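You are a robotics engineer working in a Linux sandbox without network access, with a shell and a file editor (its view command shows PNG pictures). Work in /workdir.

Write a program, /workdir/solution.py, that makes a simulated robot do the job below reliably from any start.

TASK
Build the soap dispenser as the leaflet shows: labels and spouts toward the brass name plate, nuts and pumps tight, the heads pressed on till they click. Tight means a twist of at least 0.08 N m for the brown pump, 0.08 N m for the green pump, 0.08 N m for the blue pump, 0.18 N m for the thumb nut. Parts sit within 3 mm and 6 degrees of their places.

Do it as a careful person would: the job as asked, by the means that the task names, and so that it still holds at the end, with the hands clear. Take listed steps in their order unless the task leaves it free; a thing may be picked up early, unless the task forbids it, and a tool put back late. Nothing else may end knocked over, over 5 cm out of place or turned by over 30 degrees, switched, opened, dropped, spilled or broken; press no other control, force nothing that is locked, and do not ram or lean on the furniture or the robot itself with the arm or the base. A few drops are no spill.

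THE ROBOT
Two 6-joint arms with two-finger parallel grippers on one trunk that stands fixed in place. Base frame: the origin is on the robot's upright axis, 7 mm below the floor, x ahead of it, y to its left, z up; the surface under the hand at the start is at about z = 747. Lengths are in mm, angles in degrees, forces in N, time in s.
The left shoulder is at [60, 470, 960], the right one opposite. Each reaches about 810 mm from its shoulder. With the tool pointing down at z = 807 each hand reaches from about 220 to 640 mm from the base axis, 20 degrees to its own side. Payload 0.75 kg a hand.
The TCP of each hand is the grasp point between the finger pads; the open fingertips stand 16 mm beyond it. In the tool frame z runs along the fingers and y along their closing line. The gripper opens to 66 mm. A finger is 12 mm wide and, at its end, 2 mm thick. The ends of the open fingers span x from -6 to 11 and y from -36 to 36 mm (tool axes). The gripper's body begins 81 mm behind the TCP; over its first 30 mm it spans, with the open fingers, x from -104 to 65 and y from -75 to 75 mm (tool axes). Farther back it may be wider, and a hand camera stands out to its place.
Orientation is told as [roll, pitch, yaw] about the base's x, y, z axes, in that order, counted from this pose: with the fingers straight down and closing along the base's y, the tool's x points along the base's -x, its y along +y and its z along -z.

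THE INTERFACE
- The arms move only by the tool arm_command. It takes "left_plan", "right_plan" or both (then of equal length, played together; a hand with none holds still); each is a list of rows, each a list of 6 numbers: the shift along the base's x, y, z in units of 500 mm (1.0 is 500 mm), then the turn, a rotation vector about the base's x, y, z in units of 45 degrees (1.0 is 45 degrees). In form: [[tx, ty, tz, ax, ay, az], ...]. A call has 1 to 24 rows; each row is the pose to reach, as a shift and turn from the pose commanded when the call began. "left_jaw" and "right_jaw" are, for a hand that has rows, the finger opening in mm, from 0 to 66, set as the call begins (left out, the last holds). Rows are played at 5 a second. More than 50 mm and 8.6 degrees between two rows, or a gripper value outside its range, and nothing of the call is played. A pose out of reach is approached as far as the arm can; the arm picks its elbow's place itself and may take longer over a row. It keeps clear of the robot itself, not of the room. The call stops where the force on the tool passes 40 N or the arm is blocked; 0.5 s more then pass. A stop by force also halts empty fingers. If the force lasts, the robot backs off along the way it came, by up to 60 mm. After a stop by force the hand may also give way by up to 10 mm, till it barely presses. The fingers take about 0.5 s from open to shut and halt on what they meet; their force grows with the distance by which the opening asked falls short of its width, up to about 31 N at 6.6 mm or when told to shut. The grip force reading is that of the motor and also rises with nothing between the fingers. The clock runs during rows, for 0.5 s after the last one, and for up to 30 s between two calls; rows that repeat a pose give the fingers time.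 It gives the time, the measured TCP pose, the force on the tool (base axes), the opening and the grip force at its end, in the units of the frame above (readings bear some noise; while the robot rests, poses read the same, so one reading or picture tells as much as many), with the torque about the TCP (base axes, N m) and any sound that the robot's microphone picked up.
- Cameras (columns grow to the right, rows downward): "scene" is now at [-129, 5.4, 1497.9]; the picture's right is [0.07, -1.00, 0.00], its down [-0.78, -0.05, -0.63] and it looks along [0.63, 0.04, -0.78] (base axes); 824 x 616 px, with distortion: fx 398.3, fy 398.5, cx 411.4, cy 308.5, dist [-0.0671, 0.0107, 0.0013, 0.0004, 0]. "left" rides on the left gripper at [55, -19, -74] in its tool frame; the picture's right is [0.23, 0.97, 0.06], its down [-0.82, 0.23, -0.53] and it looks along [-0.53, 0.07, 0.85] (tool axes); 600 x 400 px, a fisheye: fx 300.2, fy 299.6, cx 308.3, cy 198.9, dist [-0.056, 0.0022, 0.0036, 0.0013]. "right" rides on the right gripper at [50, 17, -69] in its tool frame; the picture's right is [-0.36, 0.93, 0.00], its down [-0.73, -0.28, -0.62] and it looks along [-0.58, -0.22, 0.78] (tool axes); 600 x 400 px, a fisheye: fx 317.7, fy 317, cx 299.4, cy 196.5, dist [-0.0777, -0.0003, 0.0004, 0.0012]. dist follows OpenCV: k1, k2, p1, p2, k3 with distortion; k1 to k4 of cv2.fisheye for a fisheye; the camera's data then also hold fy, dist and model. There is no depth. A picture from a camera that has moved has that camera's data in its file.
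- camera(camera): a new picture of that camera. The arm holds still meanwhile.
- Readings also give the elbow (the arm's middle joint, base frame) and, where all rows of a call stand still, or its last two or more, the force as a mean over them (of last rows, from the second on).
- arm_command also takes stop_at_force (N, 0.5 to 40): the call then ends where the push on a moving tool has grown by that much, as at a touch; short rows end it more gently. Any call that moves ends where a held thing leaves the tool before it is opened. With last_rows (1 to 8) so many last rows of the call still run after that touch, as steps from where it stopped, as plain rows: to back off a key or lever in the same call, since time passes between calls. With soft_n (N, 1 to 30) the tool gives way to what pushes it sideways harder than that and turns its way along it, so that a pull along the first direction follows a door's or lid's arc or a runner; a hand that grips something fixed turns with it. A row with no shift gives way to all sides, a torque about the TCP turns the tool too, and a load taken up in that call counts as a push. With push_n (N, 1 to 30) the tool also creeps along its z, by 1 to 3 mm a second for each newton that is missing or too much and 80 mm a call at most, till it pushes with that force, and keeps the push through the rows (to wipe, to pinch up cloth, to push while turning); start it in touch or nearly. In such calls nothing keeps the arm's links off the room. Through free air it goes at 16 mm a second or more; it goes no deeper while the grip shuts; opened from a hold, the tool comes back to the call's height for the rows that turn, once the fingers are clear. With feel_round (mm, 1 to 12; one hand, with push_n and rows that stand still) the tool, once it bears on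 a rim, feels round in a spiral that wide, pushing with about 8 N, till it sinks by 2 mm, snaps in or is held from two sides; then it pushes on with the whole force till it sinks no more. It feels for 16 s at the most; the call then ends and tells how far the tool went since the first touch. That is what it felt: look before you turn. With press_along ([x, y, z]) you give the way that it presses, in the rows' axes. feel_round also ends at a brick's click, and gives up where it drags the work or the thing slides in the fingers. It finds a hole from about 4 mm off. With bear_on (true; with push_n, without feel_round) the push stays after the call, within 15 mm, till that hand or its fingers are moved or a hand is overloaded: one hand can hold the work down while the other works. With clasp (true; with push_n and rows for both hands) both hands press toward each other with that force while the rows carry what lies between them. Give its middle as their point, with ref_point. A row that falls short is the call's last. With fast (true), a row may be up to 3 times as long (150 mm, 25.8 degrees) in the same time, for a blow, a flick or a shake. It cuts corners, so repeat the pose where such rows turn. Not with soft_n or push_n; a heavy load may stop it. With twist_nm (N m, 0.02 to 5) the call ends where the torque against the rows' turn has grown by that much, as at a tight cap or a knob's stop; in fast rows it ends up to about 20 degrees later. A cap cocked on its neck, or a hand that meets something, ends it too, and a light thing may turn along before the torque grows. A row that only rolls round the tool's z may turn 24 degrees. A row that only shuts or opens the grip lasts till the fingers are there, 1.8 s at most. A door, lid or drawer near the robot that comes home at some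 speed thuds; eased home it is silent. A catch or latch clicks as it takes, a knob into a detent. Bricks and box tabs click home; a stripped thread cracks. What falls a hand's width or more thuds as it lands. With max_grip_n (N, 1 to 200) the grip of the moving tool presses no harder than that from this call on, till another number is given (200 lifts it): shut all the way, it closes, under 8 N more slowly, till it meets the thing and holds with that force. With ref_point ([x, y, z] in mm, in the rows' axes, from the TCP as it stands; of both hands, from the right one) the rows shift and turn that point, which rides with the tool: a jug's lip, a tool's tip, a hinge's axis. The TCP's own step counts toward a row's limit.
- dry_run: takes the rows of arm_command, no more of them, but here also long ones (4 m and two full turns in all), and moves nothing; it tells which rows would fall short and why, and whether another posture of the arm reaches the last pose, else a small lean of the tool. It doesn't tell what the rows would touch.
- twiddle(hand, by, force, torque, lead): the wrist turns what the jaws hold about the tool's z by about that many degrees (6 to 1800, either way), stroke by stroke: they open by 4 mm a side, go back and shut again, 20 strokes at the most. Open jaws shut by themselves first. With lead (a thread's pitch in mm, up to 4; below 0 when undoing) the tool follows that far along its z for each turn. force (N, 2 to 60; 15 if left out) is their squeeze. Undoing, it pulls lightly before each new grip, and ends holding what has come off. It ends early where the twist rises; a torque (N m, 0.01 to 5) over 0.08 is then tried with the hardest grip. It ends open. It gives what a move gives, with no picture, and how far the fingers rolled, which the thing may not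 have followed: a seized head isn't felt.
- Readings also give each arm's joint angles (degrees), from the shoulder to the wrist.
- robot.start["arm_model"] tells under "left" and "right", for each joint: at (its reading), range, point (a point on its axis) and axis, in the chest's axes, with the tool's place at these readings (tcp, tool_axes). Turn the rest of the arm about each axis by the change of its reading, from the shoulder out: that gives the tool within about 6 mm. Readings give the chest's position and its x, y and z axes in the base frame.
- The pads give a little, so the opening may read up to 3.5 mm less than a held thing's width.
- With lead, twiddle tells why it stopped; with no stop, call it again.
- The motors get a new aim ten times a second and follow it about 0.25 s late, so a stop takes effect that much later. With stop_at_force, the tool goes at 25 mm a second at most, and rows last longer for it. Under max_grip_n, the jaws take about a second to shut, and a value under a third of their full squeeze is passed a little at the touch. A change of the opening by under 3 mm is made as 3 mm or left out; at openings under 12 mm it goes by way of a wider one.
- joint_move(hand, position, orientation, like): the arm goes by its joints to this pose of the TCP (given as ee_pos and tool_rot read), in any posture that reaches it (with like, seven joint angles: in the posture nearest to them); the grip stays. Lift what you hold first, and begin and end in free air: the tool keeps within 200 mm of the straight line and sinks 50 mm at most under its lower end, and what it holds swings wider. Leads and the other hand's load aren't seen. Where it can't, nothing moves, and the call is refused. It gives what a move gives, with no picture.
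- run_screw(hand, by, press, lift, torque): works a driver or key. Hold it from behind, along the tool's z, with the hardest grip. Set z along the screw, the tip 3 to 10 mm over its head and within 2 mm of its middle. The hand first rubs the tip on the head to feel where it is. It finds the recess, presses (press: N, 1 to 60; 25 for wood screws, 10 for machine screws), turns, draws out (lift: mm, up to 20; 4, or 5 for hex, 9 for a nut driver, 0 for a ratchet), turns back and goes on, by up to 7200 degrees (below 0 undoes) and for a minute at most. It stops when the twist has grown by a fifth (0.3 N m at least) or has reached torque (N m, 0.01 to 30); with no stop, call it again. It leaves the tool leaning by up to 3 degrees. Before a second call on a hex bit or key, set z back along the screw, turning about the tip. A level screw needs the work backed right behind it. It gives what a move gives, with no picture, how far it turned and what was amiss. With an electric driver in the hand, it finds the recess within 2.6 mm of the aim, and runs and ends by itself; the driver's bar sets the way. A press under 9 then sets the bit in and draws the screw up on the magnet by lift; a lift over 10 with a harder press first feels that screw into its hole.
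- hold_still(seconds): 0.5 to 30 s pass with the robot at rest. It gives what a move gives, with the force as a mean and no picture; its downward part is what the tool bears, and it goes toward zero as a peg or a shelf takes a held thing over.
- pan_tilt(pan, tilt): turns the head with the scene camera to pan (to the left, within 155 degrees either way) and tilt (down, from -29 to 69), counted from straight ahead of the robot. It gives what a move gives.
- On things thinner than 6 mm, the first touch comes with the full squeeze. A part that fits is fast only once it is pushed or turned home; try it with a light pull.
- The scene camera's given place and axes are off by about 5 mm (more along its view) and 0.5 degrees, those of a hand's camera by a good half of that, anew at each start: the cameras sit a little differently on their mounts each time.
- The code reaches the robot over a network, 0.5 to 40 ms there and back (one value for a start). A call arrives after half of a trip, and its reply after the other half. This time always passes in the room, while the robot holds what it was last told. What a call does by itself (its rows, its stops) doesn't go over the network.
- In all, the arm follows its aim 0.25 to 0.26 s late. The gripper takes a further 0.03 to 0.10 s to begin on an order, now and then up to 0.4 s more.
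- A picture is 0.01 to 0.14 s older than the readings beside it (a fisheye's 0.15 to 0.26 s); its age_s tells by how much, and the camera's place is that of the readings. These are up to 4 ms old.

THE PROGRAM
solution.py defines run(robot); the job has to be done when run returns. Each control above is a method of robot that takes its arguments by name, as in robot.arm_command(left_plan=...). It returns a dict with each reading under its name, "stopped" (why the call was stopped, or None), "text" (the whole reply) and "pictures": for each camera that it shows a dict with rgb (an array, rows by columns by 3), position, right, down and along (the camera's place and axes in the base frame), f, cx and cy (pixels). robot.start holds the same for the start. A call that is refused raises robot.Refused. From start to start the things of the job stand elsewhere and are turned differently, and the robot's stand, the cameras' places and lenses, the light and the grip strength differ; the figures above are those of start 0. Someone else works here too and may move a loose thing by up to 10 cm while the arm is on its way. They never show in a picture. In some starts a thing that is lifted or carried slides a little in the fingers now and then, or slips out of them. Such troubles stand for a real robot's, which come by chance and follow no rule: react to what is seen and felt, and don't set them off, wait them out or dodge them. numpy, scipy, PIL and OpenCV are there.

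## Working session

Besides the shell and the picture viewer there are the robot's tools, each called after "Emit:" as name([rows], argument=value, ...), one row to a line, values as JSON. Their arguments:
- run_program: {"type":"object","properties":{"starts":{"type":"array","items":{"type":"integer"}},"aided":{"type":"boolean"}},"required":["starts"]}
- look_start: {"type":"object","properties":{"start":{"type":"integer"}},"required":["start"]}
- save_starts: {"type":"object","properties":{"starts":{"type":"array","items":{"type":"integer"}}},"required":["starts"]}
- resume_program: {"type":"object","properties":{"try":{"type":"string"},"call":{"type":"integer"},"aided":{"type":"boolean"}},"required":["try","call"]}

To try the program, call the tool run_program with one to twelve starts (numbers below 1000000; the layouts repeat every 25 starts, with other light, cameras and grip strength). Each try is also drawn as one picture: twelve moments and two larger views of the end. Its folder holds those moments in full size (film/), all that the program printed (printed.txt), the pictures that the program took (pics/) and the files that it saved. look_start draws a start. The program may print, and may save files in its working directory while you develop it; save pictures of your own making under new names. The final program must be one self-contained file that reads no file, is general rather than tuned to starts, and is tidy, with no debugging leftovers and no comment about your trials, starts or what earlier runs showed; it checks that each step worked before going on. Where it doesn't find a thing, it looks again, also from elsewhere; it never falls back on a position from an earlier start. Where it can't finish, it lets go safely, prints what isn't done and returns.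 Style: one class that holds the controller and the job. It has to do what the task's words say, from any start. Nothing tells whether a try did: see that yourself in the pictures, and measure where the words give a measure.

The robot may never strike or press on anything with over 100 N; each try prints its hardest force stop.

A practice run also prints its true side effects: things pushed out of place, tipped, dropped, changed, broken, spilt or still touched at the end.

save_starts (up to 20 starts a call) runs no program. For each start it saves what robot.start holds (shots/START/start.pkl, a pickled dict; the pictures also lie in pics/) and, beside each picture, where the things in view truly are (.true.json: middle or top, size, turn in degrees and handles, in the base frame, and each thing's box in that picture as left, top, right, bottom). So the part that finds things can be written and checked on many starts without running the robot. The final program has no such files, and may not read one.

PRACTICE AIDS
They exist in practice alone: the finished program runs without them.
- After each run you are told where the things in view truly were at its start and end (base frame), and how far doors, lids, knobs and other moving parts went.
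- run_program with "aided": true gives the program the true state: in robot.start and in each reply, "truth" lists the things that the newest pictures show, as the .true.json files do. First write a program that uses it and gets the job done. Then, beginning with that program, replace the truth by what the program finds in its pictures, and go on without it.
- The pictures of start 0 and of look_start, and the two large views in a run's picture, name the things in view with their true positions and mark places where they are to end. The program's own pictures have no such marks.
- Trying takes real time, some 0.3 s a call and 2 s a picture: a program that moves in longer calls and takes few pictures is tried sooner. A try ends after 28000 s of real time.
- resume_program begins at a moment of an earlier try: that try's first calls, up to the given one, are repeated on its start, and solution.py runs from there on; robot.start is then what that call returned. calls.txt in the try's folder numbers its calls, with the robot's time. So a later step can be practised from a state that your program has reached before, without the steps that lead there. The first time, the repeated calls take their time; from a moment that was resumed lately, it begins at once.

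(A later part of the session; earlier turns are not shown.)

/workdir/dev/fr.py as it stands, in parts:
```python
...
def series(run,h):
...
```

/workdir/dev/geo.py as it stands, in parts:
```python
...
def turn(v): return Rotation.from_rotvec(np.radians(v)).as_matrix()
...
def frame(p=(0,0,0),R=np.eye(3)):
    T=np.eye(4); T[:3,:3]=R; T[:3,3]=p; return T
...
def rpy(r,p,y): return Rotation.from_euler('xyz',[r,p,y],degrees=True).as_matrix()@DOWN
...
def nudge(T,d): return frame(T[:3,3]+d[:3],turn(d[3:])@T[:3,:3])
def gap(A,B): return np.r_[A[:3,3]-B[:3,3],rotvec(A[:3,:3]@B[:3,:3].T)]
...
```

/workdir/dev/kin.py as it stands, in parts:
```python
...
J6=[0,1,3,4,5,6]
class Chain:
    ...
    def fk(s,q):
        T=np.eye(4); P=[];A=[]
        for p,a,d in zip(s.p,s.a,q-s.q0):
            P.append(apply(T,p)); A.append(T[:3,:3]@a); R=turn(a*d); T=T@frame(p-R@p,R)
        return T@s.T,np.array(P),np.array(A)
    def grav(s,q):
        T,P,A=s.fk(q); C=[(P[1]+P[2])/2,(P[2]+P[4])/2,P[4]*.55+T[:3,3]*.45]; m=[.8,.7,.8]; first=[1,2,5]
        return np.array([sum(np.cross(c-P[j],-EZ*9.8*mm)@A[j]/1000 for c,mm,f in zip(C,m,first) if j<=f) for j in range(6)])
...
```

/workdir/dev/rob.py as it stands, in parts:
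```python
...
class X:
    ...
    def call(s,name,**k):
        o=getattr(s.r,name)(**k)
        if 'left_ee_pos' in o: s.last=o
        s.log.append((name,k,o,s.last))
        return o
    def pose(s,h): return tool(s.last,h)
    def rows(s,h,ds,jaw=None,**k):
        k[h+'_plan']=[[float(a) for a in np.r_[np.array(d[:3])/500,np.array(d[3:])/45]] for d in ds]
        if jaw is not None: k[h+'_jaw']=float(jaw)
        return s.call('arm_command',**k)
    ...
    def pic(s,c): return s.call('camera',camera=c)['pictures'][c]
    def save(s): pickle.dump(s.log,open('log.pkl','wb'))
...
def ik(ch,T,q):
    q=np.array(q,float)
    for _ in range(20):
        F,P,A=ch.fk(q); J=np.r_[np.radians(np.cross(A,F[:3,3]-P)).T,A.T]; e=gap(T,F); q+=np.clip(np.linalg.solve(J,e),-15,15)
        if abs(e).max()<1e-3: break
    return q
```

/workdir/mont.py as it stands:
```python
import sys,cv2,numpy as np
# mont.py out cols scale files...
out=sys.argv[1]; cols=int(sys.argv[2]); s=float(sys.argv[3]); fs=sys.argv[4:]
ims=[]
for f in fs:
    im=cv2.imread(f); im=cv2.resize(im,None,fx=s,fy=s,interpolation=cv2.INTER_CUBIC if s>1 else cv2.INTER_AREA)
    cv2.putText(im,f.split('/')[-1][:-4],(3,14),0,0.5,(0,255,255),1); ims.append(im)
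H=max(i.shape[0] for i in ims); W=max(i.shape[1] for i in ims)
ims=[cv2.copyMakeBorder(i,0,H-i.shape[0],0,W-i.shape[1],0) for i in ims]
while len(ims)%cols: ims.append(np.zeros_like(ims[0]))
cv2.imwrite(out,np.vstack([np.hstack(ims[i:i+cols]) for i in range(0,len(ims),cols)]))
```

View /workdir/v/a.png

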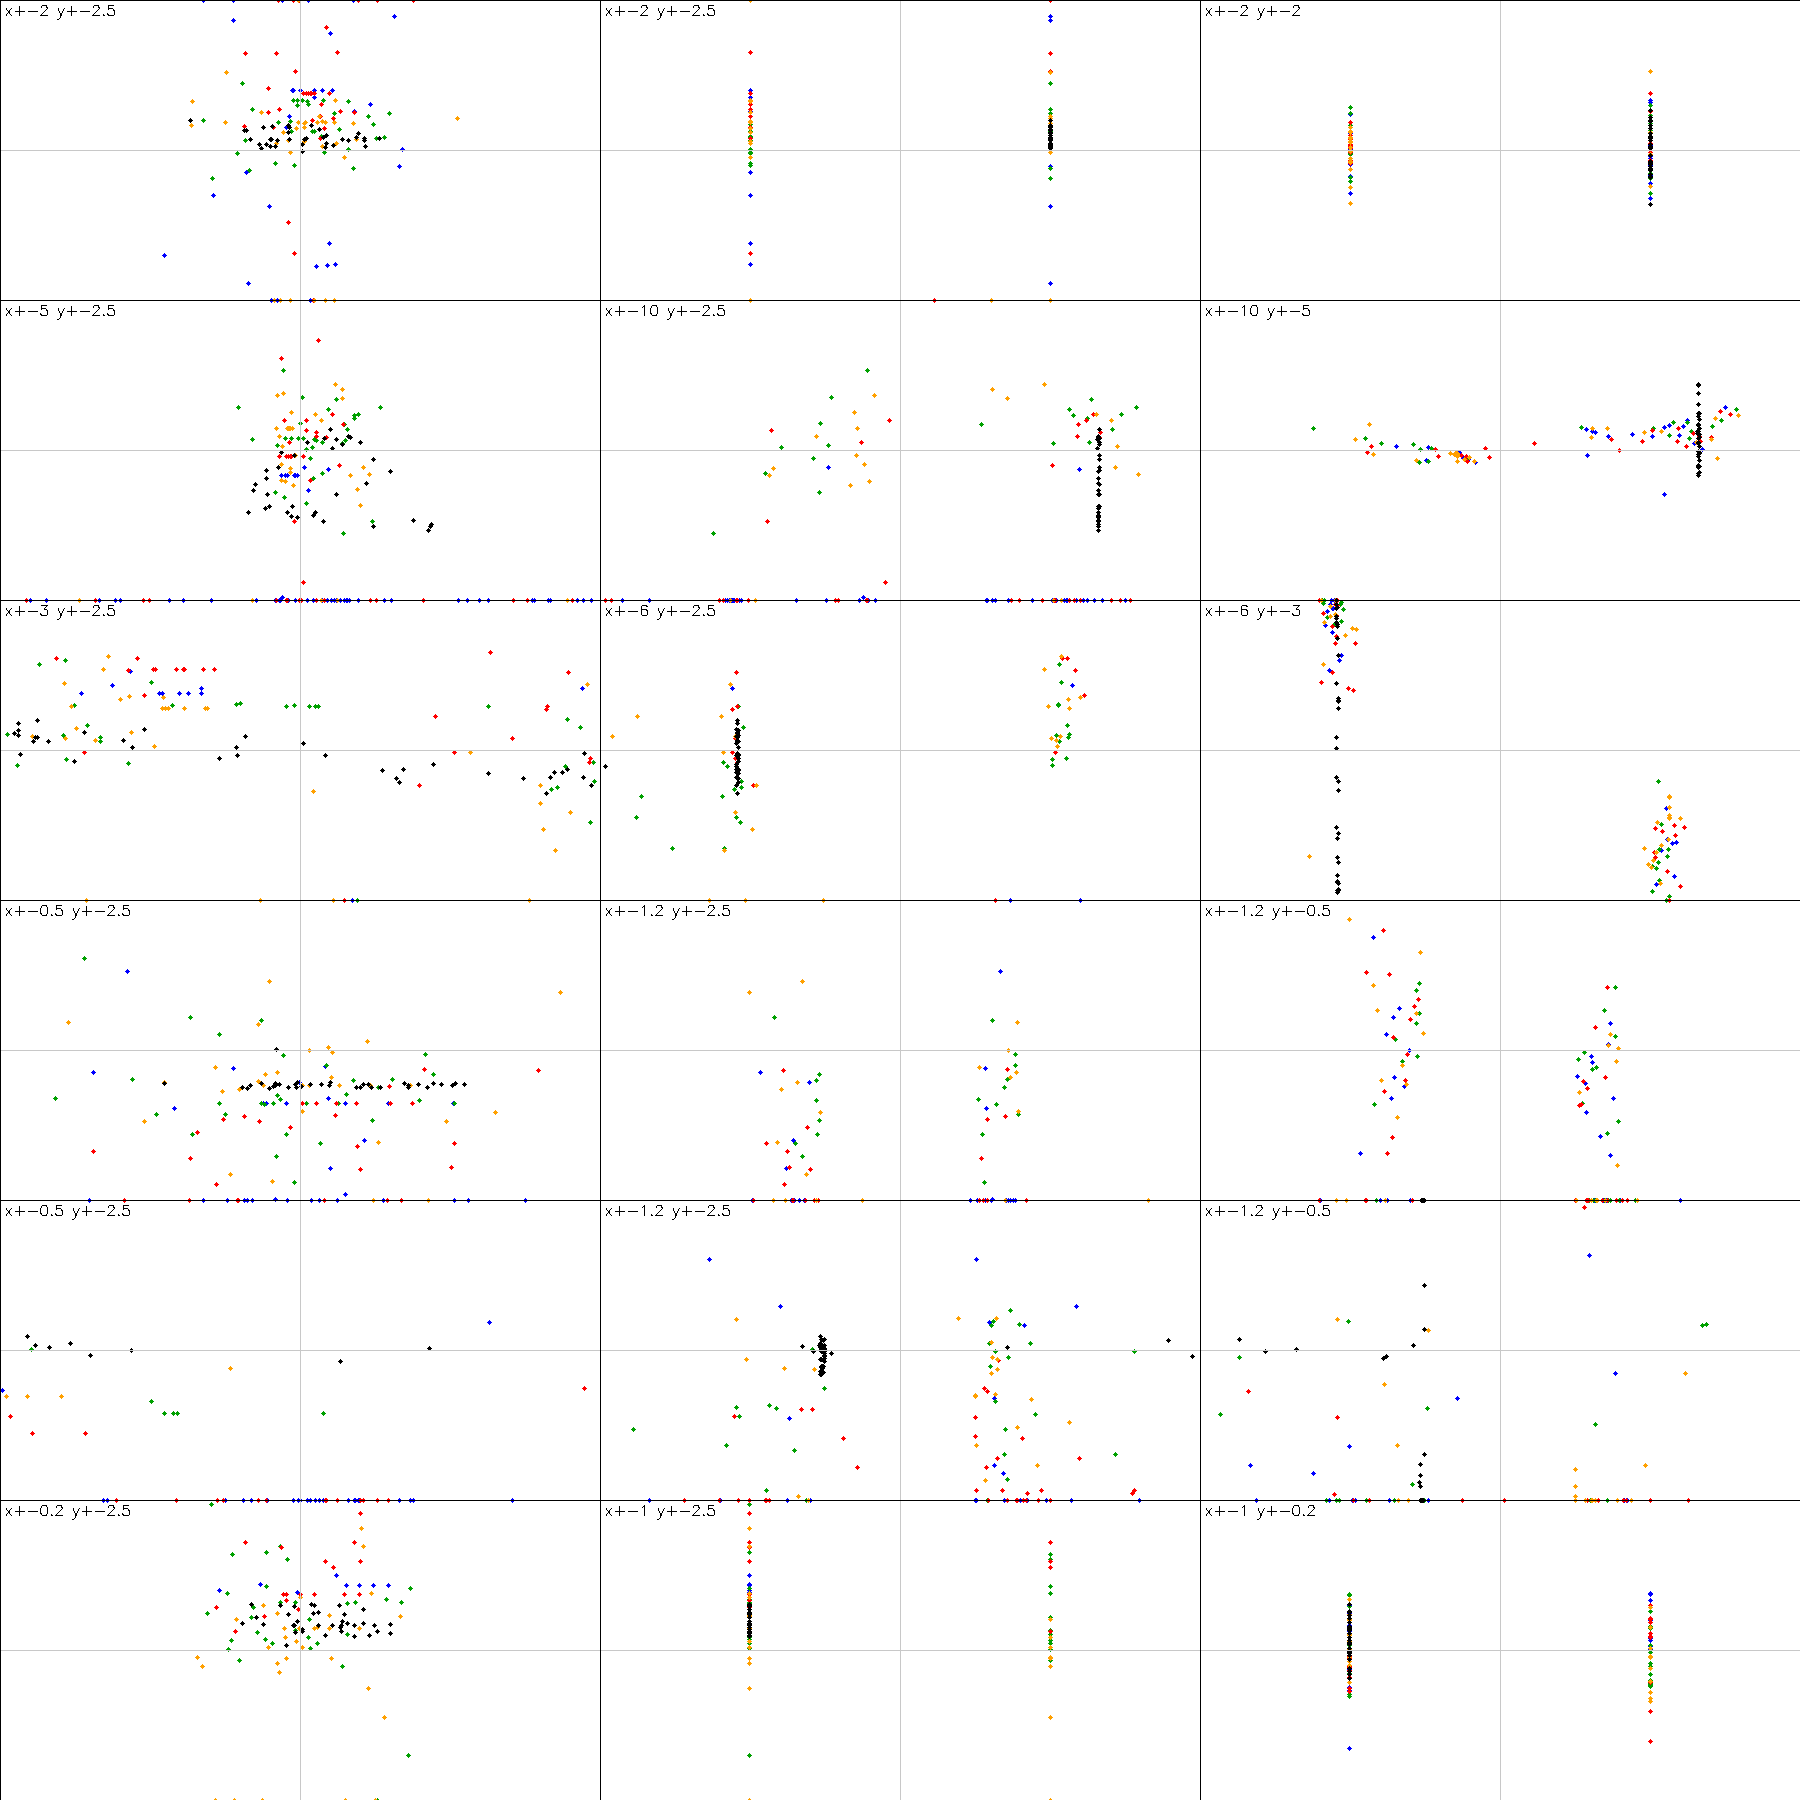

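```bash
cd /workdir/dev; python3 - <<'E'
from fr import *
for run,h in [('005_start4','left'),('005_start17','right')]:
    S=[s for s in series(run,h) if s['own']]
    for s in S[6:50]:
        if not s['big']: print(s['q'].round(0),s['e'],np.sign(s['d'])*(abs(s['d'])>1))
    print()
E
```

```text
[-16. -31. 120.   1.  91. -16.] [ 0.99 -0.43  0.95 -0.89 -0.67  1.07] [-1. -1. -0.  0.  1. -1.]
[-16. -31. 120.   1.  91. -16.] [ 0.99 -0.43  0.95 -0.89 -0.67  1.07] [-1. -1. -0.  0.  1. -1.]
[ 32. -22. 125. -12.  65. -10.] [ 0.64 -0.29  1.08 -1.51 -1.14  1.23] [-1. -1.  1. -1. -1. -1.]
[ 49.  16.  91.   4.  63. -57.] [ 0.56 -0.33  1.03 -0.98 -2.05  1.09] [ 1.  1. -1.  1.  1. -1.]
[ 93. -66. 156. -37.  86. 107.] [30.01 -2.46  1.31  3.37 23.03 35.37] [ 1. -1.  0.  1.  1.  1.]
[ 34. -13. 131. -29.  43.  49.] [-0.38 -4.31  5.26 -6.42  0.73 15.9 ] [-1.  1. -1. -1. -1. -1.]
[ 61.  -2. 105. -13.  61. -24.] [ 2.16 -7.77  9.23 -4.84 -4.4  15.98] [ 1.  1. -1.  1.  1. -1.]
[ 65.  11. 106. -16.  36. -31.] [  2.22  -6.31  11.47 -11.74  -7.36  23.76] [ 1.  1.  0. -1. -1.  1.]
[  8. -14. 123.  -4.  72. -67.] [-6.02 -6.98  5.93 -0.28 -4.68  5.51] [-1.  1. -1. -1.  1. -1.]
[ 17.  12.  80.  -5.  88. -39.] [-2.23 -7.73 10.51 -2.41 -7.66  9.89] [ 1.  1. -1. -0.  1.  1.]
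[ 42.  25.  94.   9.  25. -60.] [ -0.28  -6.12  11.72  -0.3  -11.23  11.02] [ 1.  1. -1.  1. -1. -1.]
[ 42. -18. 139.  -9.  42. -59.] [ -1.93 -10.07   9.16  -0.55  -4.26   9.7 ] [-0. -1.  1. -1.  1. -1.]
[ 8. 20. 71. 12. 95. 38.] [-1.92 -3.98  5.53 -4.06 -0.81  8.98] [-1.  1. -1.  1.  1.  1.]
[  8.  22.  67.   6.  99. -24.] [-1.94 -7.52 10.6  -3.53 -7.06  8.4 ] [-0. -0.  0. -0. -1. -1.]
[ 47.  23.  84.   9.  68. -79.] [ -0.94  -8.93  13.71   1.32 -10.46   8.74] [ 1.  1. -1.  1. -1. -1.]
[61. 16. 83. -6. 76. 59.] [ 1.94 -5.86  6.68 -3.46  0.46 14.4 ] [ 1.  0. -1. -0.  1.  1.]
[ 19. -32. 144.  17.  50. -80.] [-9.09 -9.57  6.92  4.37  0.41  0.99] [-1. -1.  1.  1.  1. -1.]
[ 64.  10.  92. -13.  71.  25.] [ 3.15 -5.62  8.34 -5.55 -1.92 17.2 ] [ 1.  1. -1.  0.  1.  1.]
[ -1. -13. 128.   7.  65. -36.] [-5.08 -4.71  4.92 -2.49 -3.61  7.17] [-1.  1. -1.  1.  0. -1.]
[ 50. -39. 157. -42.  38.  93.] [ 2.77 -6.4   3.66 -0.37  7.84 12.26] [ 1. -0.  1. -1.  1.  1.]
[ 64. -11. 122.  -1.  69.  43.] [ 4.1  -5.04  5.   -3.99  1.5  16.86] [ 1.  1. -1.  1.  1. -1.]
[ 48.   5.  98.   6.  65. -34.] [ 0.75 -8.24 10.14 -3.57 -6.24 13.42] [-1.  1. -1.  1. -1. -1.]

[-15. -31. 120.   1.  91. -15.] [ 0.46  0.35  0.68 -0.59 -0.78  0.35] [-1. -1.  1.  0.  1. -1.]
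[-15. -31. 120.   1.  91. -15.] [ 0.46  0.35  0.68 -0.59 -0.78  0.35] [-1. -1.  1.  0.  1. -1.]
[74. 27. 84.  4. 39. 44.] [-0.04  0.49 -1.68  0.42  0.51 -0.37] [ 1.  1. -1.  0. -1. -1.]
[ 31.   3. 114. -22.  48.  24.] [ 0.11 -0.51  0.35 -0.66 -0.13  0.55] [-1. -0.  0. -1. -0. -1.]
[ 21. -14. 127.  -2.  72.  12.] [ 0.29  0.23  0.2  -0.28  0.12  0.58] [-1. -1.  1.  1.  1. -1.]
[26. 24. 84. 16. 67. 40.] [ 0.05  0.59 -1.05  0.46  0.32 -0.27] [ 0.  1. -1.  1. -0.  1.]
[ 39.  26.  64.  11.  89. -75.] [ 0.53 -0.92  1.09 -1.2  -1.6  -0.15] [ 1.  0. -1. -1.  1. -1.]
[ 58.  -1. 105.  -4.  82.   9.] [ 0.44 -0.31  0.22 -0.52 -0.12  0.5 ] [ 1. -1.  1. -1.  1.  1.]
[  1. -63. 153.  12.  71.  14.] [ 0.1   0.91  0.88 -0.01 -0.82 -0.22] [-1. -1.  1.  1.  1. -1.]
[ 57.   8. 108.  -2.  71.  36.] [ 0.38  1.08 -1.32  0.04  0.53  0.13] [ 1.  1. -1.  0.  1. -1.]
[ 39.   2. 108.  18.  56. -28.] [ 0.47 -0.66 -0.7  -1.02 -0.3   0.87] [-1. -0. -1.  1. -1. -1.]
[ 12.  -9. 125.   2.  72. -37.] [ 0.82 -0.37  0.73 -1.04 -0.74  0.94] [-1. -0.  1. -1.  1. -1.]
[ -6. -28. 140.  16.  68.   1.] [ 0.46  0.63  0.17 -0.38 -0.76  0.21] [-1. -1.  1.  1. -0.  1.]
[ 55.  39.  62.  13.  57. -75.] [ 0.56 -0.41  0.56 -1.19 -1.92  0.75] [ 1.  1. -1.  0.  1. -1.]
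[ 35.   1. 122.   3.  29.  31.] [-0.12 -0.43  0.06 -0.05  0.09 -0.15] [-1. -1.  1. -1.  0.  1.]
[   7.  -29.  155.   46.   47. -130.] [ 0.81 -0.24  1.35  0.96 -2.17 -0.63] [-1. -1.  1. -1.  1. -1.]
[ 44.  32.  52.   8. 102. -15.] [ 0.45 -0.29  0.23 -0.69 -0.38  0.04] [ 1.  1. -1.  0.  1.  1.]
[  9. -27. 140.  15.  57. -84.] [ 0.63 -0.6   1.55 -0.46 -2.44  0.6 ] [-1. -1.  1.  1. -1. -1.]
[ 31. -11. 140.  34.  17.  35.] [ 0.17  1.01 -0.89  1.14 -0.16 -1.13] [ 1.  1. -1. -1. -1.  1.]
[ 38. -35. 149.  23.  50. -62.] [ 1.29 -0.53  0.89 -1.54 -1.29  1.73] [ 1. -1.  0. -1.  1. -1.]
[ 40. -39. 151.  20.  47.  23.] [ 0.15  0.94  0.3   0.13 -0.8  -0.12] [ 0. -0.  0. -1. -0.  1.]
[ 19.  -4. 123.  11.  68.  -9.] [ 0.35  0.86 -0.6  -0.54 -0.33  0.38] [-1.  1. -1. -1.  1. -1.]
```

```bash
cd /workdir; cat > solution.py <<'E'
import sys; sys.path.insert(0,'/workdir/dev')
from rob import *
def run(robot):
    x=X(robot); out=[]
    for h,sg in (('right',-1),('left',1)):
        ch=Chain(robot.start,h); st={'C':x.pose(h)}
        def Q(): return ik(ch,x.pose(h),np.array(x.last[h+'_joint angles'])[J6])
        def go(T,n=None):
            d=gap(T,st['C']); n=n or int(max(1,np.ceil(np.linalg.norm(d[:3])/30),np.ceil(np.linalg.norm(d[3:])/7)))
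            x.rows(h,[d*(i+1)/n for i in range(n)]); st['C']=T
        for T in [frame([300,sg*420,980],rpy(0,0,0)),frame([400,sg*250,960],rpy(0,0,-sg*30)),frame([420,sg*100,940],rpy(0,0,-sg*45)),frame([480,sg*90,960],turn(-sg*EZ*42)@rpy(0,-45,0)),frame([380,sg*330,1000],turn(-sg*EZ*20)@rpy(40,-10,0))]:
            go(T); qc=ik(ch,T,Q()); E=[];qq=[]
            for s in (2.5,.5,.5,-3,-.5,-.5,3,.5,.5,-3,-.5,-.5):
                qc=qc+s*np.array([1,-1,1,1,1,1]); go(ch.fk(qc)[0],2); E.append((qc-Q())*[1,-1,1,1,1,1])
            E=np.array(E); up=E[[1,2,7,8]]; dn=E[[4,5,10,11]]
            print(h,Q().round(0),'g',ch.grav(Q())[1:5].round(1),'b',(up.mean(0)-dn.mean(0))/2,'c',((up.mean(0)+dn.mean(0))/2)[1:3],'sd',(up.std(0)+dn.std(0))[:3]/2)
            out.append((h,Q(),ch.grav(Q()),E))
        go(frame([250,sg*520,1050],rpy(0,0,0)))
    pickle.dump(out,open('hyst.pkl','wb'))
E
```

```text
(no output)
```

Emit:
run_program(starts=[10,36])

```text
start 10: the program ran to its end; ended at 135 s after 132 calls; force stops 0; side effects: none; picture: runs/007_start10/film.png
truly, at the start (base frame, mm): dispenser base middle [439.0, -3.0, 798.0], turned -114.0 degrees; brown bottle middle [325.0, 539.0, 798.0], turned 49.0 degrees; green bottle middle [428.0, 308.0, 798.0], turned -149.0 degrees; blue bottle middle [527.0, 260.0, 798.0], turned -101.0 degrees; lock bar middle [237.0, 299.0, 754.0], turned -79.0 degrees; brown pump middle [603.0, 152.0, 753.0], turned -128.0 degrees; brown pump head middle [468.0, -281.0, 747.0], turned -4.0 degrees; green pump middle [457.0, -175.0, 753.0], turned 39.0 degrees; green pump head middle [423.0, -373.0, 747.0], turned 156.0 degrees; blue pump middle [356.0, -284.0, 753.0], turned 80.0 degrees; blue pump head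 middle [577.0, 5.0, 747.0], turned -160.0 degrees; thumb nut middle [568.0, -114.0, 745.0], turned -45.0 degrees; thumb nut middle [310.0, -127.0, 745.0], turned -13.0 degrees; pump stand middle [605.0, -283.0, 792.0], turned -105.0 degrees; green tea carton middle [217.0, 945.0, 771.0], turned -74.0 degrees; coffee spoon middle [109.0, 896.0, 753.0], turned -78.0 degrees
truly, at the end (base frame, mm): dispenser base middle [439.0, -3.0, 798.0], turned -114.0 degrees; brown bottle middle [325.0, 539.0, 798.0], turned 49.0 degrees; green bottle middle [428.0, 308.0, 798.0], turned -149.0 degrees; blue bottle middle [527.0, 260.0, 798.0], turned -101.0 degrees; lock bar middle [237.0, 299.0, 754.0], turned -79.0 degrees; brown pump middle [603.0, 152.0, 753.0], turned -128.0 degrees; brown pump head middle [468.0, -281.0, 747.0], turned -4.0 degrees; green pump middle [457.0, -175.0, 753.0], turned 39.0 degrees; green pump head middle [423.0, -373.0, 747.0], turned 156.0 degrees; blue pump middle [356.0, -284.0, 753.0], turned 80.0 degrees; blue pump head middle [577.0, 5.0, 747.0], turned -160.0 degrees; thumb nut middle [568.0, -114.0, 745.0], turned -45.0 degrees; thumb nut middle [310.0, -127.0, 745.0], turned -13.0 degrees; bar rest middle [238.0, 304.0, 744.0], turned -73.0 degrees
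right [ 11. -20. 125.   0.  74.  11.] g [ 2.4  3.3 -0.   0. ] b [0.02 0.27 0.32 0.25 0.32 0.  ] c [-0.41  0.18] sd [0.22 0.13 0.16]
right [32. 11. 94.  0. 74.  2.] g [ 5.4  3.3 -0.   0. ] b [0.08 0.55 0.23 0.21 0.3  0.04] c [0.27 0.06] sd [0.13 0.12 0.06]
right [45. 35. 61.  0. 84. -0.] g [ 7.5  3.4 -0.  -0. ] b [ 0.06  0.53 -0.18  0.19  0.48  0.01] c [0.77 0.2 ] sd [0.07 0.1  0.2 ]
right [41. 19. 96.  2. 20. -3.] g [ 6.4  3.6 -0.   0.5] b [-0.02  0.82  0.45  0.78  0.12 -0.73] c [ 0.5  -0.36] sd [0.09 0.06 0.2 ]
right [  1.   0. 111.  42.  79. -35.] g [ 4.2  3.1 -0.4 -0.2] b [ 0.03  0.46  0.47  0.28  0.28 -0.07] c [0.22 0.18] sd [0.1  0.09 0.1 ]
left [ 12. -20. 125.  -1.  74.  12.] g [2.4 3.3 0.  0. ] b [0.21 0.41 0.41 0.21 0.19 0.25] c [-0.3   0.12] sd [0.21 0.08 0.15]
left [33. 11. 95. -1. 74.  3.] g [ 5.4  3.2  0.  -0. ] b [0.15 0.55 0.3  0.23 0.12 0.21] c [ 0.02 -0.34] sd [0.14 0.14 0.29]
left [45. 35. 62. -1. 83.  0.] g [ 7.4  3.4  0.  -0. ] b [0.03 0.73 0.18 0.4  0.26 0.14] c [ 0.63 -0.18] sd [0.08 0.19 0.25]
left [42. 19. 96. -3. 20.  3.] g [6.4 3.6 0.  0.5] b [0.14 0.7  0.2  0.03 0.25 0.12] c [ 0.41 -0.53] sd [0.06 0.12 0.15]
left [ 45.   3. 108. -41.  83.  38.] g [ 4.4  3.1  0.4 -0.2] b [0.15 0.59 0.51 0.16 0.05 0.24] c [ 0.15 -0.21] sd [0.05 0.1  0.08]

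start 36: the program ran to its end; ended at 137 s after 132 calls; force stops 0; side effects: none; picture: runs/007_start36/film.png
truly, at the start (base frame, mm): dispenser base middle [427.0, -187.0, 807.0], turned -95.0 degrees; brown bottle middle [558.0, -97.0, 807.0], turned -100.0 degrees; green bottle middle [537.0, 150.0, 807.0], turned 27.0 degrees; blue bottle middle [555.0, 42.0, 807.0], turned 0.0 degrees; lock bar middle [394.0, 188.0, 763.0], turned -104.0 degrees; brown pump middle [497.0, -606.0, 762.0], turned -115.0 degrees; brown pump head middle [225.0, -386.0, 756.0], turned 114.0 degrees; green pump middle [539.0, -512.0, 762.0], turned -92.0 degrees; green pump head middle [220.0, -510.0, 756.0], turned -143.0 degrees; blue pump middle [328.0, -438.0, 762.0], turned 64.0 degrees; blue pump head middle [572.0, -183.0, 756.0], turned -107.0 degrees; thumb nut middle [325.0, -87.0, 754.0], turned 41.0 degrees; thumb nut middle [350.0, -130.0, 754.0], turned 104.0 degrees; pump stand middle [420.0, -507.0, 801.0], turned -106.0 degrees; bar rest middle [397.0, 192.0, 753.0], turned -124.0 degrees
truly, at the end (base frame, mm): dispenser base middle [427.0, -187.0, 807.0], turned -95.0 degrees; brown bottle middle [558.0, -97.0, 807.0], turned -100.0 degrees; green bottle middle [537.0, 150.0, 807.0], turned 27.0 degrees; blue bottle middle [555.0, 42.0, 807.0], turned 0.0 degrees; lock bar middle [394.0, 188.0, 763.0], turned -104.0 degrees; brown pump middle [497.0, -606.0, 762.0], turned -115.0 degrees; brown pump head middle [225.0, -386.0, 756.0], turned 114.0 degrees; green pump middle [539.0, -512.0, 762.0], turned -92.0 degrees; green pump head middle [220.0, -510.0, 756.0], turned -143.0 degrees; blue pump middle [328.0, -438.0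, 762.0], turned 64.0 degrees; blue pump head middle [572.0, -183.0, 756.0], turned -107.0 degrees; thumb nut middle [325.0, -87.0, 754.0], turned 41.0 degrees; thumb nut middle [350.0, -130.0, 754.0], turned 104.0 degrees; pump stand middle [420.0, -507.0, 801.0], turned -106.0 degrees
right [ 11. -19. 126.  -1.  74.  11.] g [ 2.5  3.2  0.  -0. ] b [ 0.03  0.25  0.52  0.22  0.2  -0.07] c [-0.22 -0.17] sd [0.15 0.11 0.09]
right [33. 11. 95. -0. 74.  3.] g [ 5.4  3.2  0.  -0. ] b [0.11 0.61 0.38 0.17 0.39 0.06] c [ 0.32 -0.45] sd [0.12 0.08 0.14]
right [43. 38. 60. -2. 80. -2.] g [7.7 3.4 0.  0. ] b [ 0.13  0.45 -0.08  0.26  0.09  0.17] c [3.07 1.76] sd [0.21 0.25 0.28]
right [39. 23. 93. -1. 16. -3.] g [6.8 3.5 0.  0.5] b [ 0.2   0.57  0.14  0.44  0.29 -0.21] c [4.86 2.27] sd [0.08 0.09 0.1 ]
right [  1.   5. 107.  41.  75. -35.] g [ 4.7  3.1 -0.4 -0.1] b [0.33 0.55 0.42 0.43 0.15 0.25] c [5.14 4.21] sd [0.09 0.07 0.1 ]
left [ 11. -20. 125.   1.  75.  10.] g [ 2.4  3.3 -0.  -0. ] b [ 0.06  0.19  0.33  0.29  0.25 -0.14] c [-0.51  0.54] sd [0.09 0.08 0.13]
left [32. 11. 94.  1. 75.  1.] g [ 5.4  3.3 -0.  -0. ] b [0.09 0.59 0.32 0.22 0.39 0.08] c [0.13 0.27] sd [0.11 0.12 0.19]
left [45. 35. 61.  1. 84. -0.] g [ 7.5  3.4 -0.  -0. ] b [0.12 0.73 0.18 0.17 0.34 0.08] c [0.87 0.78] sd [0.09 0.14 0.09]
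left [41. 19. 95.  3. 21. -4.] g [ 6.4  3.6 -0.   0.5] b [ 0.17  0.71  0.37  0.6   0.31 -0.41] c [0.36 0.04] sd [0.05 0.06 0.17]
left [ 44.   3. 107. -39.  83.  37.] g [ 4.5  3.1  0.4 -0.2] b [0.22 0.5  0.39 0.29 0.2  0.1 ] c [-0.55  0.3 ] sd [0.1  0.17 0.18]
```

```bash
cd /workdir; cat >> dev/rob.py <<'E'
class Servo:
    def __init__(s,x,h,gain=1.):
        s.x=x; s.h=h; s.ch=Chain(x.r.start,h); s.u=np.zeros(6); s.gain=gain
    def Q(s): return ik(s.ch,s.x.pose(s.h),np.array(s.x.last[s.h+'_joint angles'])[J6])
    def band(s,q):
        g=s.ch.grav(q); return s.gain*np.array([.1,.05+.09*abs(g[1]),.35,.22,.25,.08]),np.array([0,-.2*g[1],0,0,0,0])
    def go(s,T,v=30,jaw=None,**k):
        T0=s.x.pose(s.h); d=gap(T,T0); n=int(min(23,max(1,np.ceil(np.linalg.norm(d[:3])/v),np.ceil(np.linalg.norm(d[3:])/6))))
        q=q0=s.Q(); u=s.u.copy(); b0,c0=s.band(q); C0=s.ch.fk(q+b0*u+c0)[0]; ds=[]
        for i in range(n):
            q1=ik(s.ch,nudge(T0,d*(i+1)/n),q); u=np.where(abs(q1-q)>.06,np.sign(q1-q),u*.7); q=q1; b,c=s.band(q); ds.append(gap(s.ch.fk(q+b*u+c)[0],C0))
        o=s.x.rows(s.h,ds+ds[-1:],jaw,**k)
        s.u=np.clip(u+(q-s.Q())/b,-1,1)
        return o
E
cat > solution.py <<'E'
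import sys; sys.path.insert(0,'/workdir/dev')
from rob import *
def run(robot):
    x=X(robot); rng=np.random.default_rng(0)
    x.go('left',frame([250,520,1050],rpy(0,0,0)))
    for gain in (0.01,.7,1.):
        s=Servo(x,'right',gain); E=[];D=[]
        for i in range(7):
            T=frame([rng.uniform(330,420),rng.uniform(-300,-100),rng.uniform(920,950)],rpy(0,0,rng.uniform(0,60)))
            e=[]
            for it in range(6): s.go(T); e.append(gap(x.pose('right'),T))
            E.append([np.linalg.norm(a[:2]) for a in e]+[abs(a[2]) for a in e]); d=[]
            for it in range(4): T=nudge(T,np.array([0,0,-8,0,0,0])); s.go(T,4); d.append(gap(x.pose('right'),T))
            D.append([np.linalg.norm(a[:2]) for a in d]+[a[2] for a in d])
        print(gain); print(np.c_[np.array(E),np.array(D)].round(1))
E
```

```text
(no output)
```

Emit:
run_program(starts=[10])

```text
start 10: the program ran to its end; ended at 239 s after 211 calls; force stops 0; side effects: none; picture: runs/008_start10/film.png
truly, at the start (base frame, mm): dispenser base middle [439.0, -3.0, 798.0], turned -114.0 degrees; brown bottle middle [325.0, 539.0, 798.0], turned 49.0 degrees; green bottle middle [428.0, 308.0, 798.0], turned -149.0 degrees; blue bottle middle [527.0, 260.0, 798.0], turned -101.0 degrees; lock bar middle [237.0, 299.0, 754.0], turned -79.0 degrees; brown pump middle [603.0, 152.0, 753.0], turned -128.0 degrees; brown pump head middle [468.0, -281.0, 747.0], turned -4.0 degrees; green pump middle [457.0, -175.0, 753.0], turned 39.0 degrees; green pump head middle [423.0, -373.0, 747.0], turned 156.0 degrees; blue pump middle [356.0, -284.0, 753.0], turned 80.0 degrees; blue pump head middle [577.0, 5.0, 747.0], turned -160.0 degrees; thumb nut middle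 [568.0, -114.0, 745.0], turned -45.0 degrees; thumb nut middle [310.0, -127.0, 745.0], turned -13.0 degrees; pump stand middle [605.0, -283.0, 792.0], turned -105.0 degrees; green tea carton middle [217.0, 945.0, 771.0], turned -74.0 degrees; coffee spoon middle [109.0, 896.0, 753.0], turned -78.0 degrees
truly, at the end (base frame, mm): dispenser base middle [439.0, -3.0, 798.0], turned -114.0 degrees; brown bottle middle [325.0, 539.0, 798.0], turned 49.0 degrees; green bottle middle [428.0, 308.0, 798.0], turned -149.0 degrees; blue bottle middle [527.0, 260.0, 798.0], turned -101.0 degrees; lock bar middle [237.0, 299.0, 754.0], turned -79.0 degrees; brown pump middle [603.0, 152.0, 753.0], turned -128.0 degrees; brown pump head middle [468.0, -281.0, 747.0], turned -4.0 degrees; green pump middle [457.0, -175.0, 753.0], turned 39.0 degrees; green pump head middle [423.0, -373.0, 747.0], turned 156.0 degrees; blue pump middle [356.0, -284.0, 753.0], turned 80.0 degrees; blue pump head middle [577.0, 5.0, 747.0], turned -160.0 degrees; thumb nut middle [568.0, -114.0, 745.0], turned -45.0 degrees; thumb nut middle [310.0, -127.0, 745.0], turned -13.0 degrees; pump stand middle [605.0, -283.0, 792.0], turned -105.0 degrees; bar rest middle [238.0, 304.0, 744.0], turned -73.0 degrees
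0.01
[[ 3.3  0.7  1.   1.9  2.3  1.7  6.3  0.8  1.4  1.6  1.6  0.6  4.1  0.1  0.6  1.1  4.5  1.1 -0.4 -0.4]
 [ 5.3  1.1  1.1  1.7  0.6  0.9  0.9  0.2  0.3  2.2  3.5  3.9  0.9  1.   0.3  0.9  4.1 -0.2  4.3  2.7]
 [ 1.3  2.6  1.8  0.5  2.   1.8 12.6  2.2  1.1  1.5  2.9  2.8  0.9  2.1  0.5  1.2  3.6  4.   0.6  0.4]
 [ 3.4  4.   0.8  0.8  0.9  1.4 12.4  3.2  1.2  1.5  1.7  1.4  3.1  1.7  0.8  0.5  6.9 -1.4  1.   0.4]
 [ 2.9  0.7  0.9  0.3  0.1  2.9  2.7  0.7  1.1  0.8  0.1  0.1  1.1  1.2  1.6  2.1  1.2 -1.3  2.8 -0.7]
 [ 0.1  3.2  0.9  0.2  0.3  1.6  9.8  4.2  0.6  1.   1.1  1.6  3.2  0.8  0.2  1.2  6.9  2.6 -0.5 -0.5]
 [ 5.7  0.6  0.6  0.6  2.2  1.   0.4  0.5  0.5  0.5  0.5  1.4  0.2  0.7  0.6  1.   2.4  2.5  1.3 -2.5]]
0.7
[[ 2.3  1.1  0.4  0.4  1.1  1.1  3.3  2.3  1.6  0.9  0.5  0.7  0.4  1.   1.9  1.1  4.4  3.4 -0.9 -1.3]
 [ 1.3  2.5  2.4  0.1  0.3  1.3  8.9  1.9  1.9  0.9  0.9  0.9  2.4  1.4  1.7  1.4  5.6 -1.1 -0.9 -0.3]
 [ 3.   0.9  1.5  1.1  0.1  0.1  3.7  1.4  1.3  0.7  0.5  0.5  0.1  1.5  0.9  0.2 -0.5 -1.3 -1.4 -3.4]
 [ 2.6  2.6  2.7  0.7  0.6  0.6  8.7  0.4  0.5  2.6  0.9  0.7  0.5  0.5  0.7  1.   0.4 -0.1 -0.7 -0.7]
 [ 2.8  0.7  0.5  0.7  0.3  0.9  2.3  1.   0.2  0.3  0.3  0.3  0.7  1.1  0.4  0.2  0.6 -1.8 -1.8 -2.2]
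 [ 3.1  3.5  0.1  1.6  0.8  0.5  9.1  5.   1.1  1.3  1.2  1.2  2.   0.9  1.2  1.6  4.7 -0.5 -1.7 -2.9]
 [ 2.7  1.8  1.1  1.1  2.   0.9  6.   0.8  0.1  0.1  0.1  2.2  2.3  1.   1.4  2.2  3.2  0.3  0.  -0.1]]
1.0
[[ 2.9  1.1  0.5  0.7  0.5  2.4  5.3  3.9  2.6  1.9  2.3  2.4  0.5  1.5  0.8  0.1  2.7  0.9 -2.1 -2.3]
 [ 4.2  2.2  0.9  0.8  0.4  0.5  9.1  2.7  2.3  2.4  2.1  0.1  0.5  0.7  0.6  0.8 -0.7 -1.1 -0.4 -1.2]
 [ 3.3  0.6  0.9  1.1  0.9  1.   1.4  1.5  0.6  0.4  0.5  0.5  0.5  1.7  0.2  1.2  0.9 -2.7 -1.6 -0.5]
 [ 1.5  2.4  0.7  1.7  0.9  1.8  4.2  2.4  0.7  0.1  0.1  0.1  0.7  0.9  1.2  1.5  4.3 -2.1 -2.1 -2.4]
 [ 1.5  0.5  0.7  0.5  0.7  1.3  4.1  1.3  0.6  0.9  1.9  0.9  0.3  1.   0.4  0.6  2.5  1.7 -1.7 -2.3]
 [ 1.8  1.9  1.7  0.6  0.9  1.1  3.9  7.4  0.8  1.   0.9  0.6  1.   2.1  0.8  0.7  1.  -1.1 -0.7 -2. ]
 [ 0.6  1.7  0.2  0.2  0.5  0.6  5.3  3.1  0.   0.5  0.9  1.8  2.7  1.4  1.8  1.8  3.5 -1.  -3.  -3.1]]
```

```bash
cd /workdir
cat > solution.py <<'E'
import sys; sys.path.insert(0,'/workdir/dev')
from rob import *
OFF={'left':np.array([1.26,0.15,-0.24,-2.58,-0.46,-0.67])}
def run(robot):
    x=X(robot); h='left'; s=Servo(x,h,.7)
    x.go('right',frame([250,-520,1050],rpy(0,0,0)))
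    def go(T,it=1,**k):
        Tr=s.ch.fk(ik(s.ch,T,s.Q())-OFF[h])[0]
        for i in range(it): o=s.go(Tr,**k)
        print(gap(x.pose(h),Tr),o['stopped'],o[h+'_force'],o[h+'_opening'])
    R=rpy(0,0,6-90)
    p=np.array([355+31,68+3,0.])
    go(frame(p+[0,0,920],R),2,jaw=34); go(frame(p+[0,0,815],R),3); x.pic(h)
    go(frame(p+[0,0,778],R),2,v=10); x.pic(h)
    x.rows(h,[np.zeros(6)]*4,jaw=0); x.pic(h)
    go(frame(p+[0,0,790],R),2,v=5); x.pic(h); x.pic('scene')
    go(frame(p+[0,0,830],R),2,v=8); x.pic(h); x.pic('scene')
    o=x.call('hold_still',seconds=2); print(o['text'][:300])
    R2=rpy(0,0,6-90+35)
    go(frame(p+[60,50,830],R2),2,v=10); x.pic(h)
    go(frame(p+[60,50,778],R2),2,v=8); x.pic(h)
    x.rows(h,[np.zeros(6)]*4,jaw=34)
    go(frame(p+[60,50,920],R2),2,v=15); x.pic(h); x.pic('scene')
    x.save()
E
```

```text
(no output)
```

Emit:
run_program(starts=[4])

```text
start 4: the program ran to its end; ended at 35 s after 32 calls; force stops 2, the hardest at 40 N; side effects: none; picture: runs/009_start4/film.png
truly, at the start (base frame, mm): dispenser base middle [355.0, 68.0, 809.0], turned 6.0 degrees; brown bottle middle [396.0, 344.0, 809.0], turned 18.0 degrees; green bottle middle [338.0, 438.0, 809.0], turned -62.0 degrees; blue bottle middle [497.0, 348.0, 809.0], turned 143.0 degrees; lock bar middle [317.0, 257.0, 765.0], turned 113.0 degrees; brown pump middle [601.0, -203.0, 764.0], turned -94.0 degrees; brown pump head middle [372.0, -318.0, 758.0], turned 83.0 degrees; green pump middle [350.0, -43.0, 764.0], turned 161.0 degrees; green pump head middle [480.0, -380.0, 758.0], turned -99.0 degrees; blue pump middle [466.0, -285.0, 764.0], turned -7.0 degrees; blue pump head middle [552.0, -56.0, 758.0], turned -166.0 degrees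; thumb nut middle [346.0, -174.0, 756.0], turned 49.0 degrees; thumb nut middle [228.0, 199.0, 756.0], turned 70.0 degrees; bar rest middle [321.0, 256.0, 755.0], turned -83.0 degrees; pump stand middle [550.0, -161.0, 803.0], turned -32.0 degrees; leaflet middle [728.0, 102.0, 881.0], turned -78.0 degrees
truly, at the end (base frame, mm): dispenser base middle [423.0, 100.0, 809.0], turned 41.0 degrees; brown bottle middle [396.0, 344.0, 809.0], turned 18.0 degrees; green bottle middle [338.0, 438.0, 809.0], turned -62.0 degrees; blue bottle middle [497.0, 348.0, 809.0], turned 143.0 degrees; lock bar middle [315.0, 265.0, 765.0], turned 116.0 degrees; brown pump middle [601.0, -203.0, 764.0], turned -94.0 degrees; brown pump head middle [372.0, -318.0, 758.0], turned 83.0 degrees; green pump middle [350.0, -43.0, 764.0], turned 161.0 degrees; green pump head middle [480.0, -380.0, 758.0], turned -99.0 degrees; blue pump middle [466.0, -285.0, 764.0], turned -7.0 degrees; blue pump head middle [552.0, -56.0, 758.0], turned -166.0 degrees; thumb nut middle [346.0, -174.0, 756.0], turned 49.0 degrees; thumb nut middle [228.0, 199.0, 756.0], turned 70.0 degrees; bar rest middle [321.0, 256.0, 755.0], turned -83.0 degrees; leaflet middle [728.0, 102.0, 881.0], turned -78.0 degrees; pump stand middle [550.0, -161.0, 803.0], turned -32.0 degrees
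[-0.11 -0.52  0.58  0.02 -0.14 -0.19] None [-8.3, 9.5, -1.6] 34.1
[-0.05 -0.49 -0.09 -0.05  0.12  0.05] None [0.0, -0.8, 0.0] 34.1
[ 0.28  0.51 -1.32  0.02  0.01  0.17] None [4.5, -5.1, -0.2] 34.1
[ -2.33   5.58 -12.91   1.28   1.1    0.03] None [10.6, -12.0, -16.8] 12.4
[ -9.86  14.59 -49.58   4.43   3.41  -0.49] None [13.1, -14.7, -28.4] 12.4
t: 24.6
left_ee_pos: [376.9, 89.4, 780.8]
left_tool_rot: [-5.0, 4.1, -81.6]
left_force: [13.1, -14.8, -28.6]
left_mean force: [13.11, -15.39, -28.79]
left_wrist_torque: [-0.11, -0.68, -0.08]
left_opening: 12.4
left_grasp_force: 33.3
left_joint angles: [49.4, 45.6, 0.0, 74.1, 2.2, 66.6, -33.1]
left_e
[-19.13   8.69 -46.78   3.43   4.38  -1.86] None [10.1, -10.1, -27.9] 12.4
[ 0.37 -1.33  3.07 -0.38 -0.51 -0.07] None [8.1, -6.7, -19.7] 12.1
[ 1.53 -2.29  5.87 -0.57 -0.39  0.07] None [4.9, -5.5, 1.3] 34.1
```

```bash
cd /workdir
cat > solution.py <<'E'
import sys; sys.path.insert(0,'/workdir/dev')
from rob import *
def run(robot):
    x=X(robot)
    x.go('right',frame([250,-520,1050],rpy(0,0,0)))
    s=Servo(x,'left',.7)
    T=frame([330,60,960],rpy(0,0,-50))
    s.go(T); s.go(T)
    r=Servo(x,'right',.7)
    def path(q1):
        q0=r.Q(); n=int(np.ceil(abs(q1-q0).max()/40))
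        for i in range(n): r.go(r.ch.fk(q0+(q1-q0)*(i+1)/n)[0])
    path(np.array([20,-20,125,0,30,0.]))
    path(np.array([45,-25,135,0,-15,0.]))
    x.pic('right')
    for yaw,jaw in ((-25,66),(65,66),(65,20),(-115,20),(20,20)):
        T=frame([330,60,960],rpy(0,0,yaw)); s.go(T,jaw=jaw); s.go(T); s.go(T); x.pic('right'); x.pic('scene')
    x.save()
E
```

```text
(no output)
```

Emit:
run_program(starts=[4])

```text
start 4: the program ran to its end; ended at 36 s after 33 calls; force stops 0; side effects: none; picture: runs/010_start4/film.png
truly, at the start (base frame, mm): dispenser base middle [355.0, 68.0, 809.0], turned 6.0 degrees; brown bottle middle [396.0, 344.0, 809.0], turned 18.0 degrees; green bottle middle [338.0, 438.0, 809.0], turned -62.0 degrees; blue bottle middle [497.0, 348.0, 809.0], turned 143.0 degrees; lock bar middle [317.0, 257.0, 765.0], turned 113.0 degrees; brown pump middle [601.0, -203.0, 764.0], turned -94.0 degrees; brown pump head middle [372.0, -318.0, 758.0], turned 83.0 degrees; green pump middle [350.0, -43.0, 764.0], turned 161.0 degrees; green pump head middle [480.0, -380.0, 758.0], turned -99.0 degrees; blue pump middle [466.0, -285.0, 764.0], turned -7.0 degrees; blue pump head middle [552.0, -56.0, 758.0], turned -166.0 degrees; thumb nut middle [346.0, -174.0, 756.0], turned 49.0 degrees; thumb nut middle [228.0, 199.0, 756.0], turned 70.0 degrees; bar rest middle [321.0, 256.0, 755.0], turned -83.0 degrees; pump stand middle [550.0, -161.0, 803.0], turned -32.0 degrees; leaflet middle [728.0, 102.0, 881.0], turned -78.0 degrees
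truly, at the end (base frame, mm): dispenser base middle [355.0, 68.0, 809.0], turned 6.0 degrees; brown bottle middle [396.0, 344.0, 809.0], turned 18.0 degrees; green bottle middle [338.0, 438.0, 809.0], turned -62.0 degrees; blue bottle middle [497.0, 348.0, 809.0], turned 143.0 degrees; lock bar middle [317.0, 257.0, 765.0], turned 113.0 degrees; brown pump middle [601.0, -203.0, 764.0], turned -94.0 degrees; brown pump head middle [372.0, -318.0, 758.0], turned 83.0 degrees; green pump middle [350.0, -43.0, 764.0], turned 161.0 degrees; green pump head middle [480.0, -380.0, 758.0], turned -99.0 degrees; blue pump middle [466.0, -285.0, 764.0], turned -7.0 degrees; blue pump head middle [552.0, -56.0, 758.0], turned -166.0 degrees; thumb nut middle [346.0, -174.0, 756.0], turned 49.0 degrees; thumb nut middle [228.0, 199.0, 756.0], turned 70.0 degrees; bar rest middle [321.0, 256.0, 755.0], turned -83.0 degrees; pump stand middle [550.0, -161.0, 803.0], turned -32.0 degrees; leaflet middle [728.0, 102.0, 881.0], turned -78.0 degrees
```

```bash
cd /workdir; P=$(ls -d runs/* | tail -1)/pics; python3 mont.py v/a.png 3 1 $(ls $P/*_right.png | tail -6)
```

```text
(no output)
```

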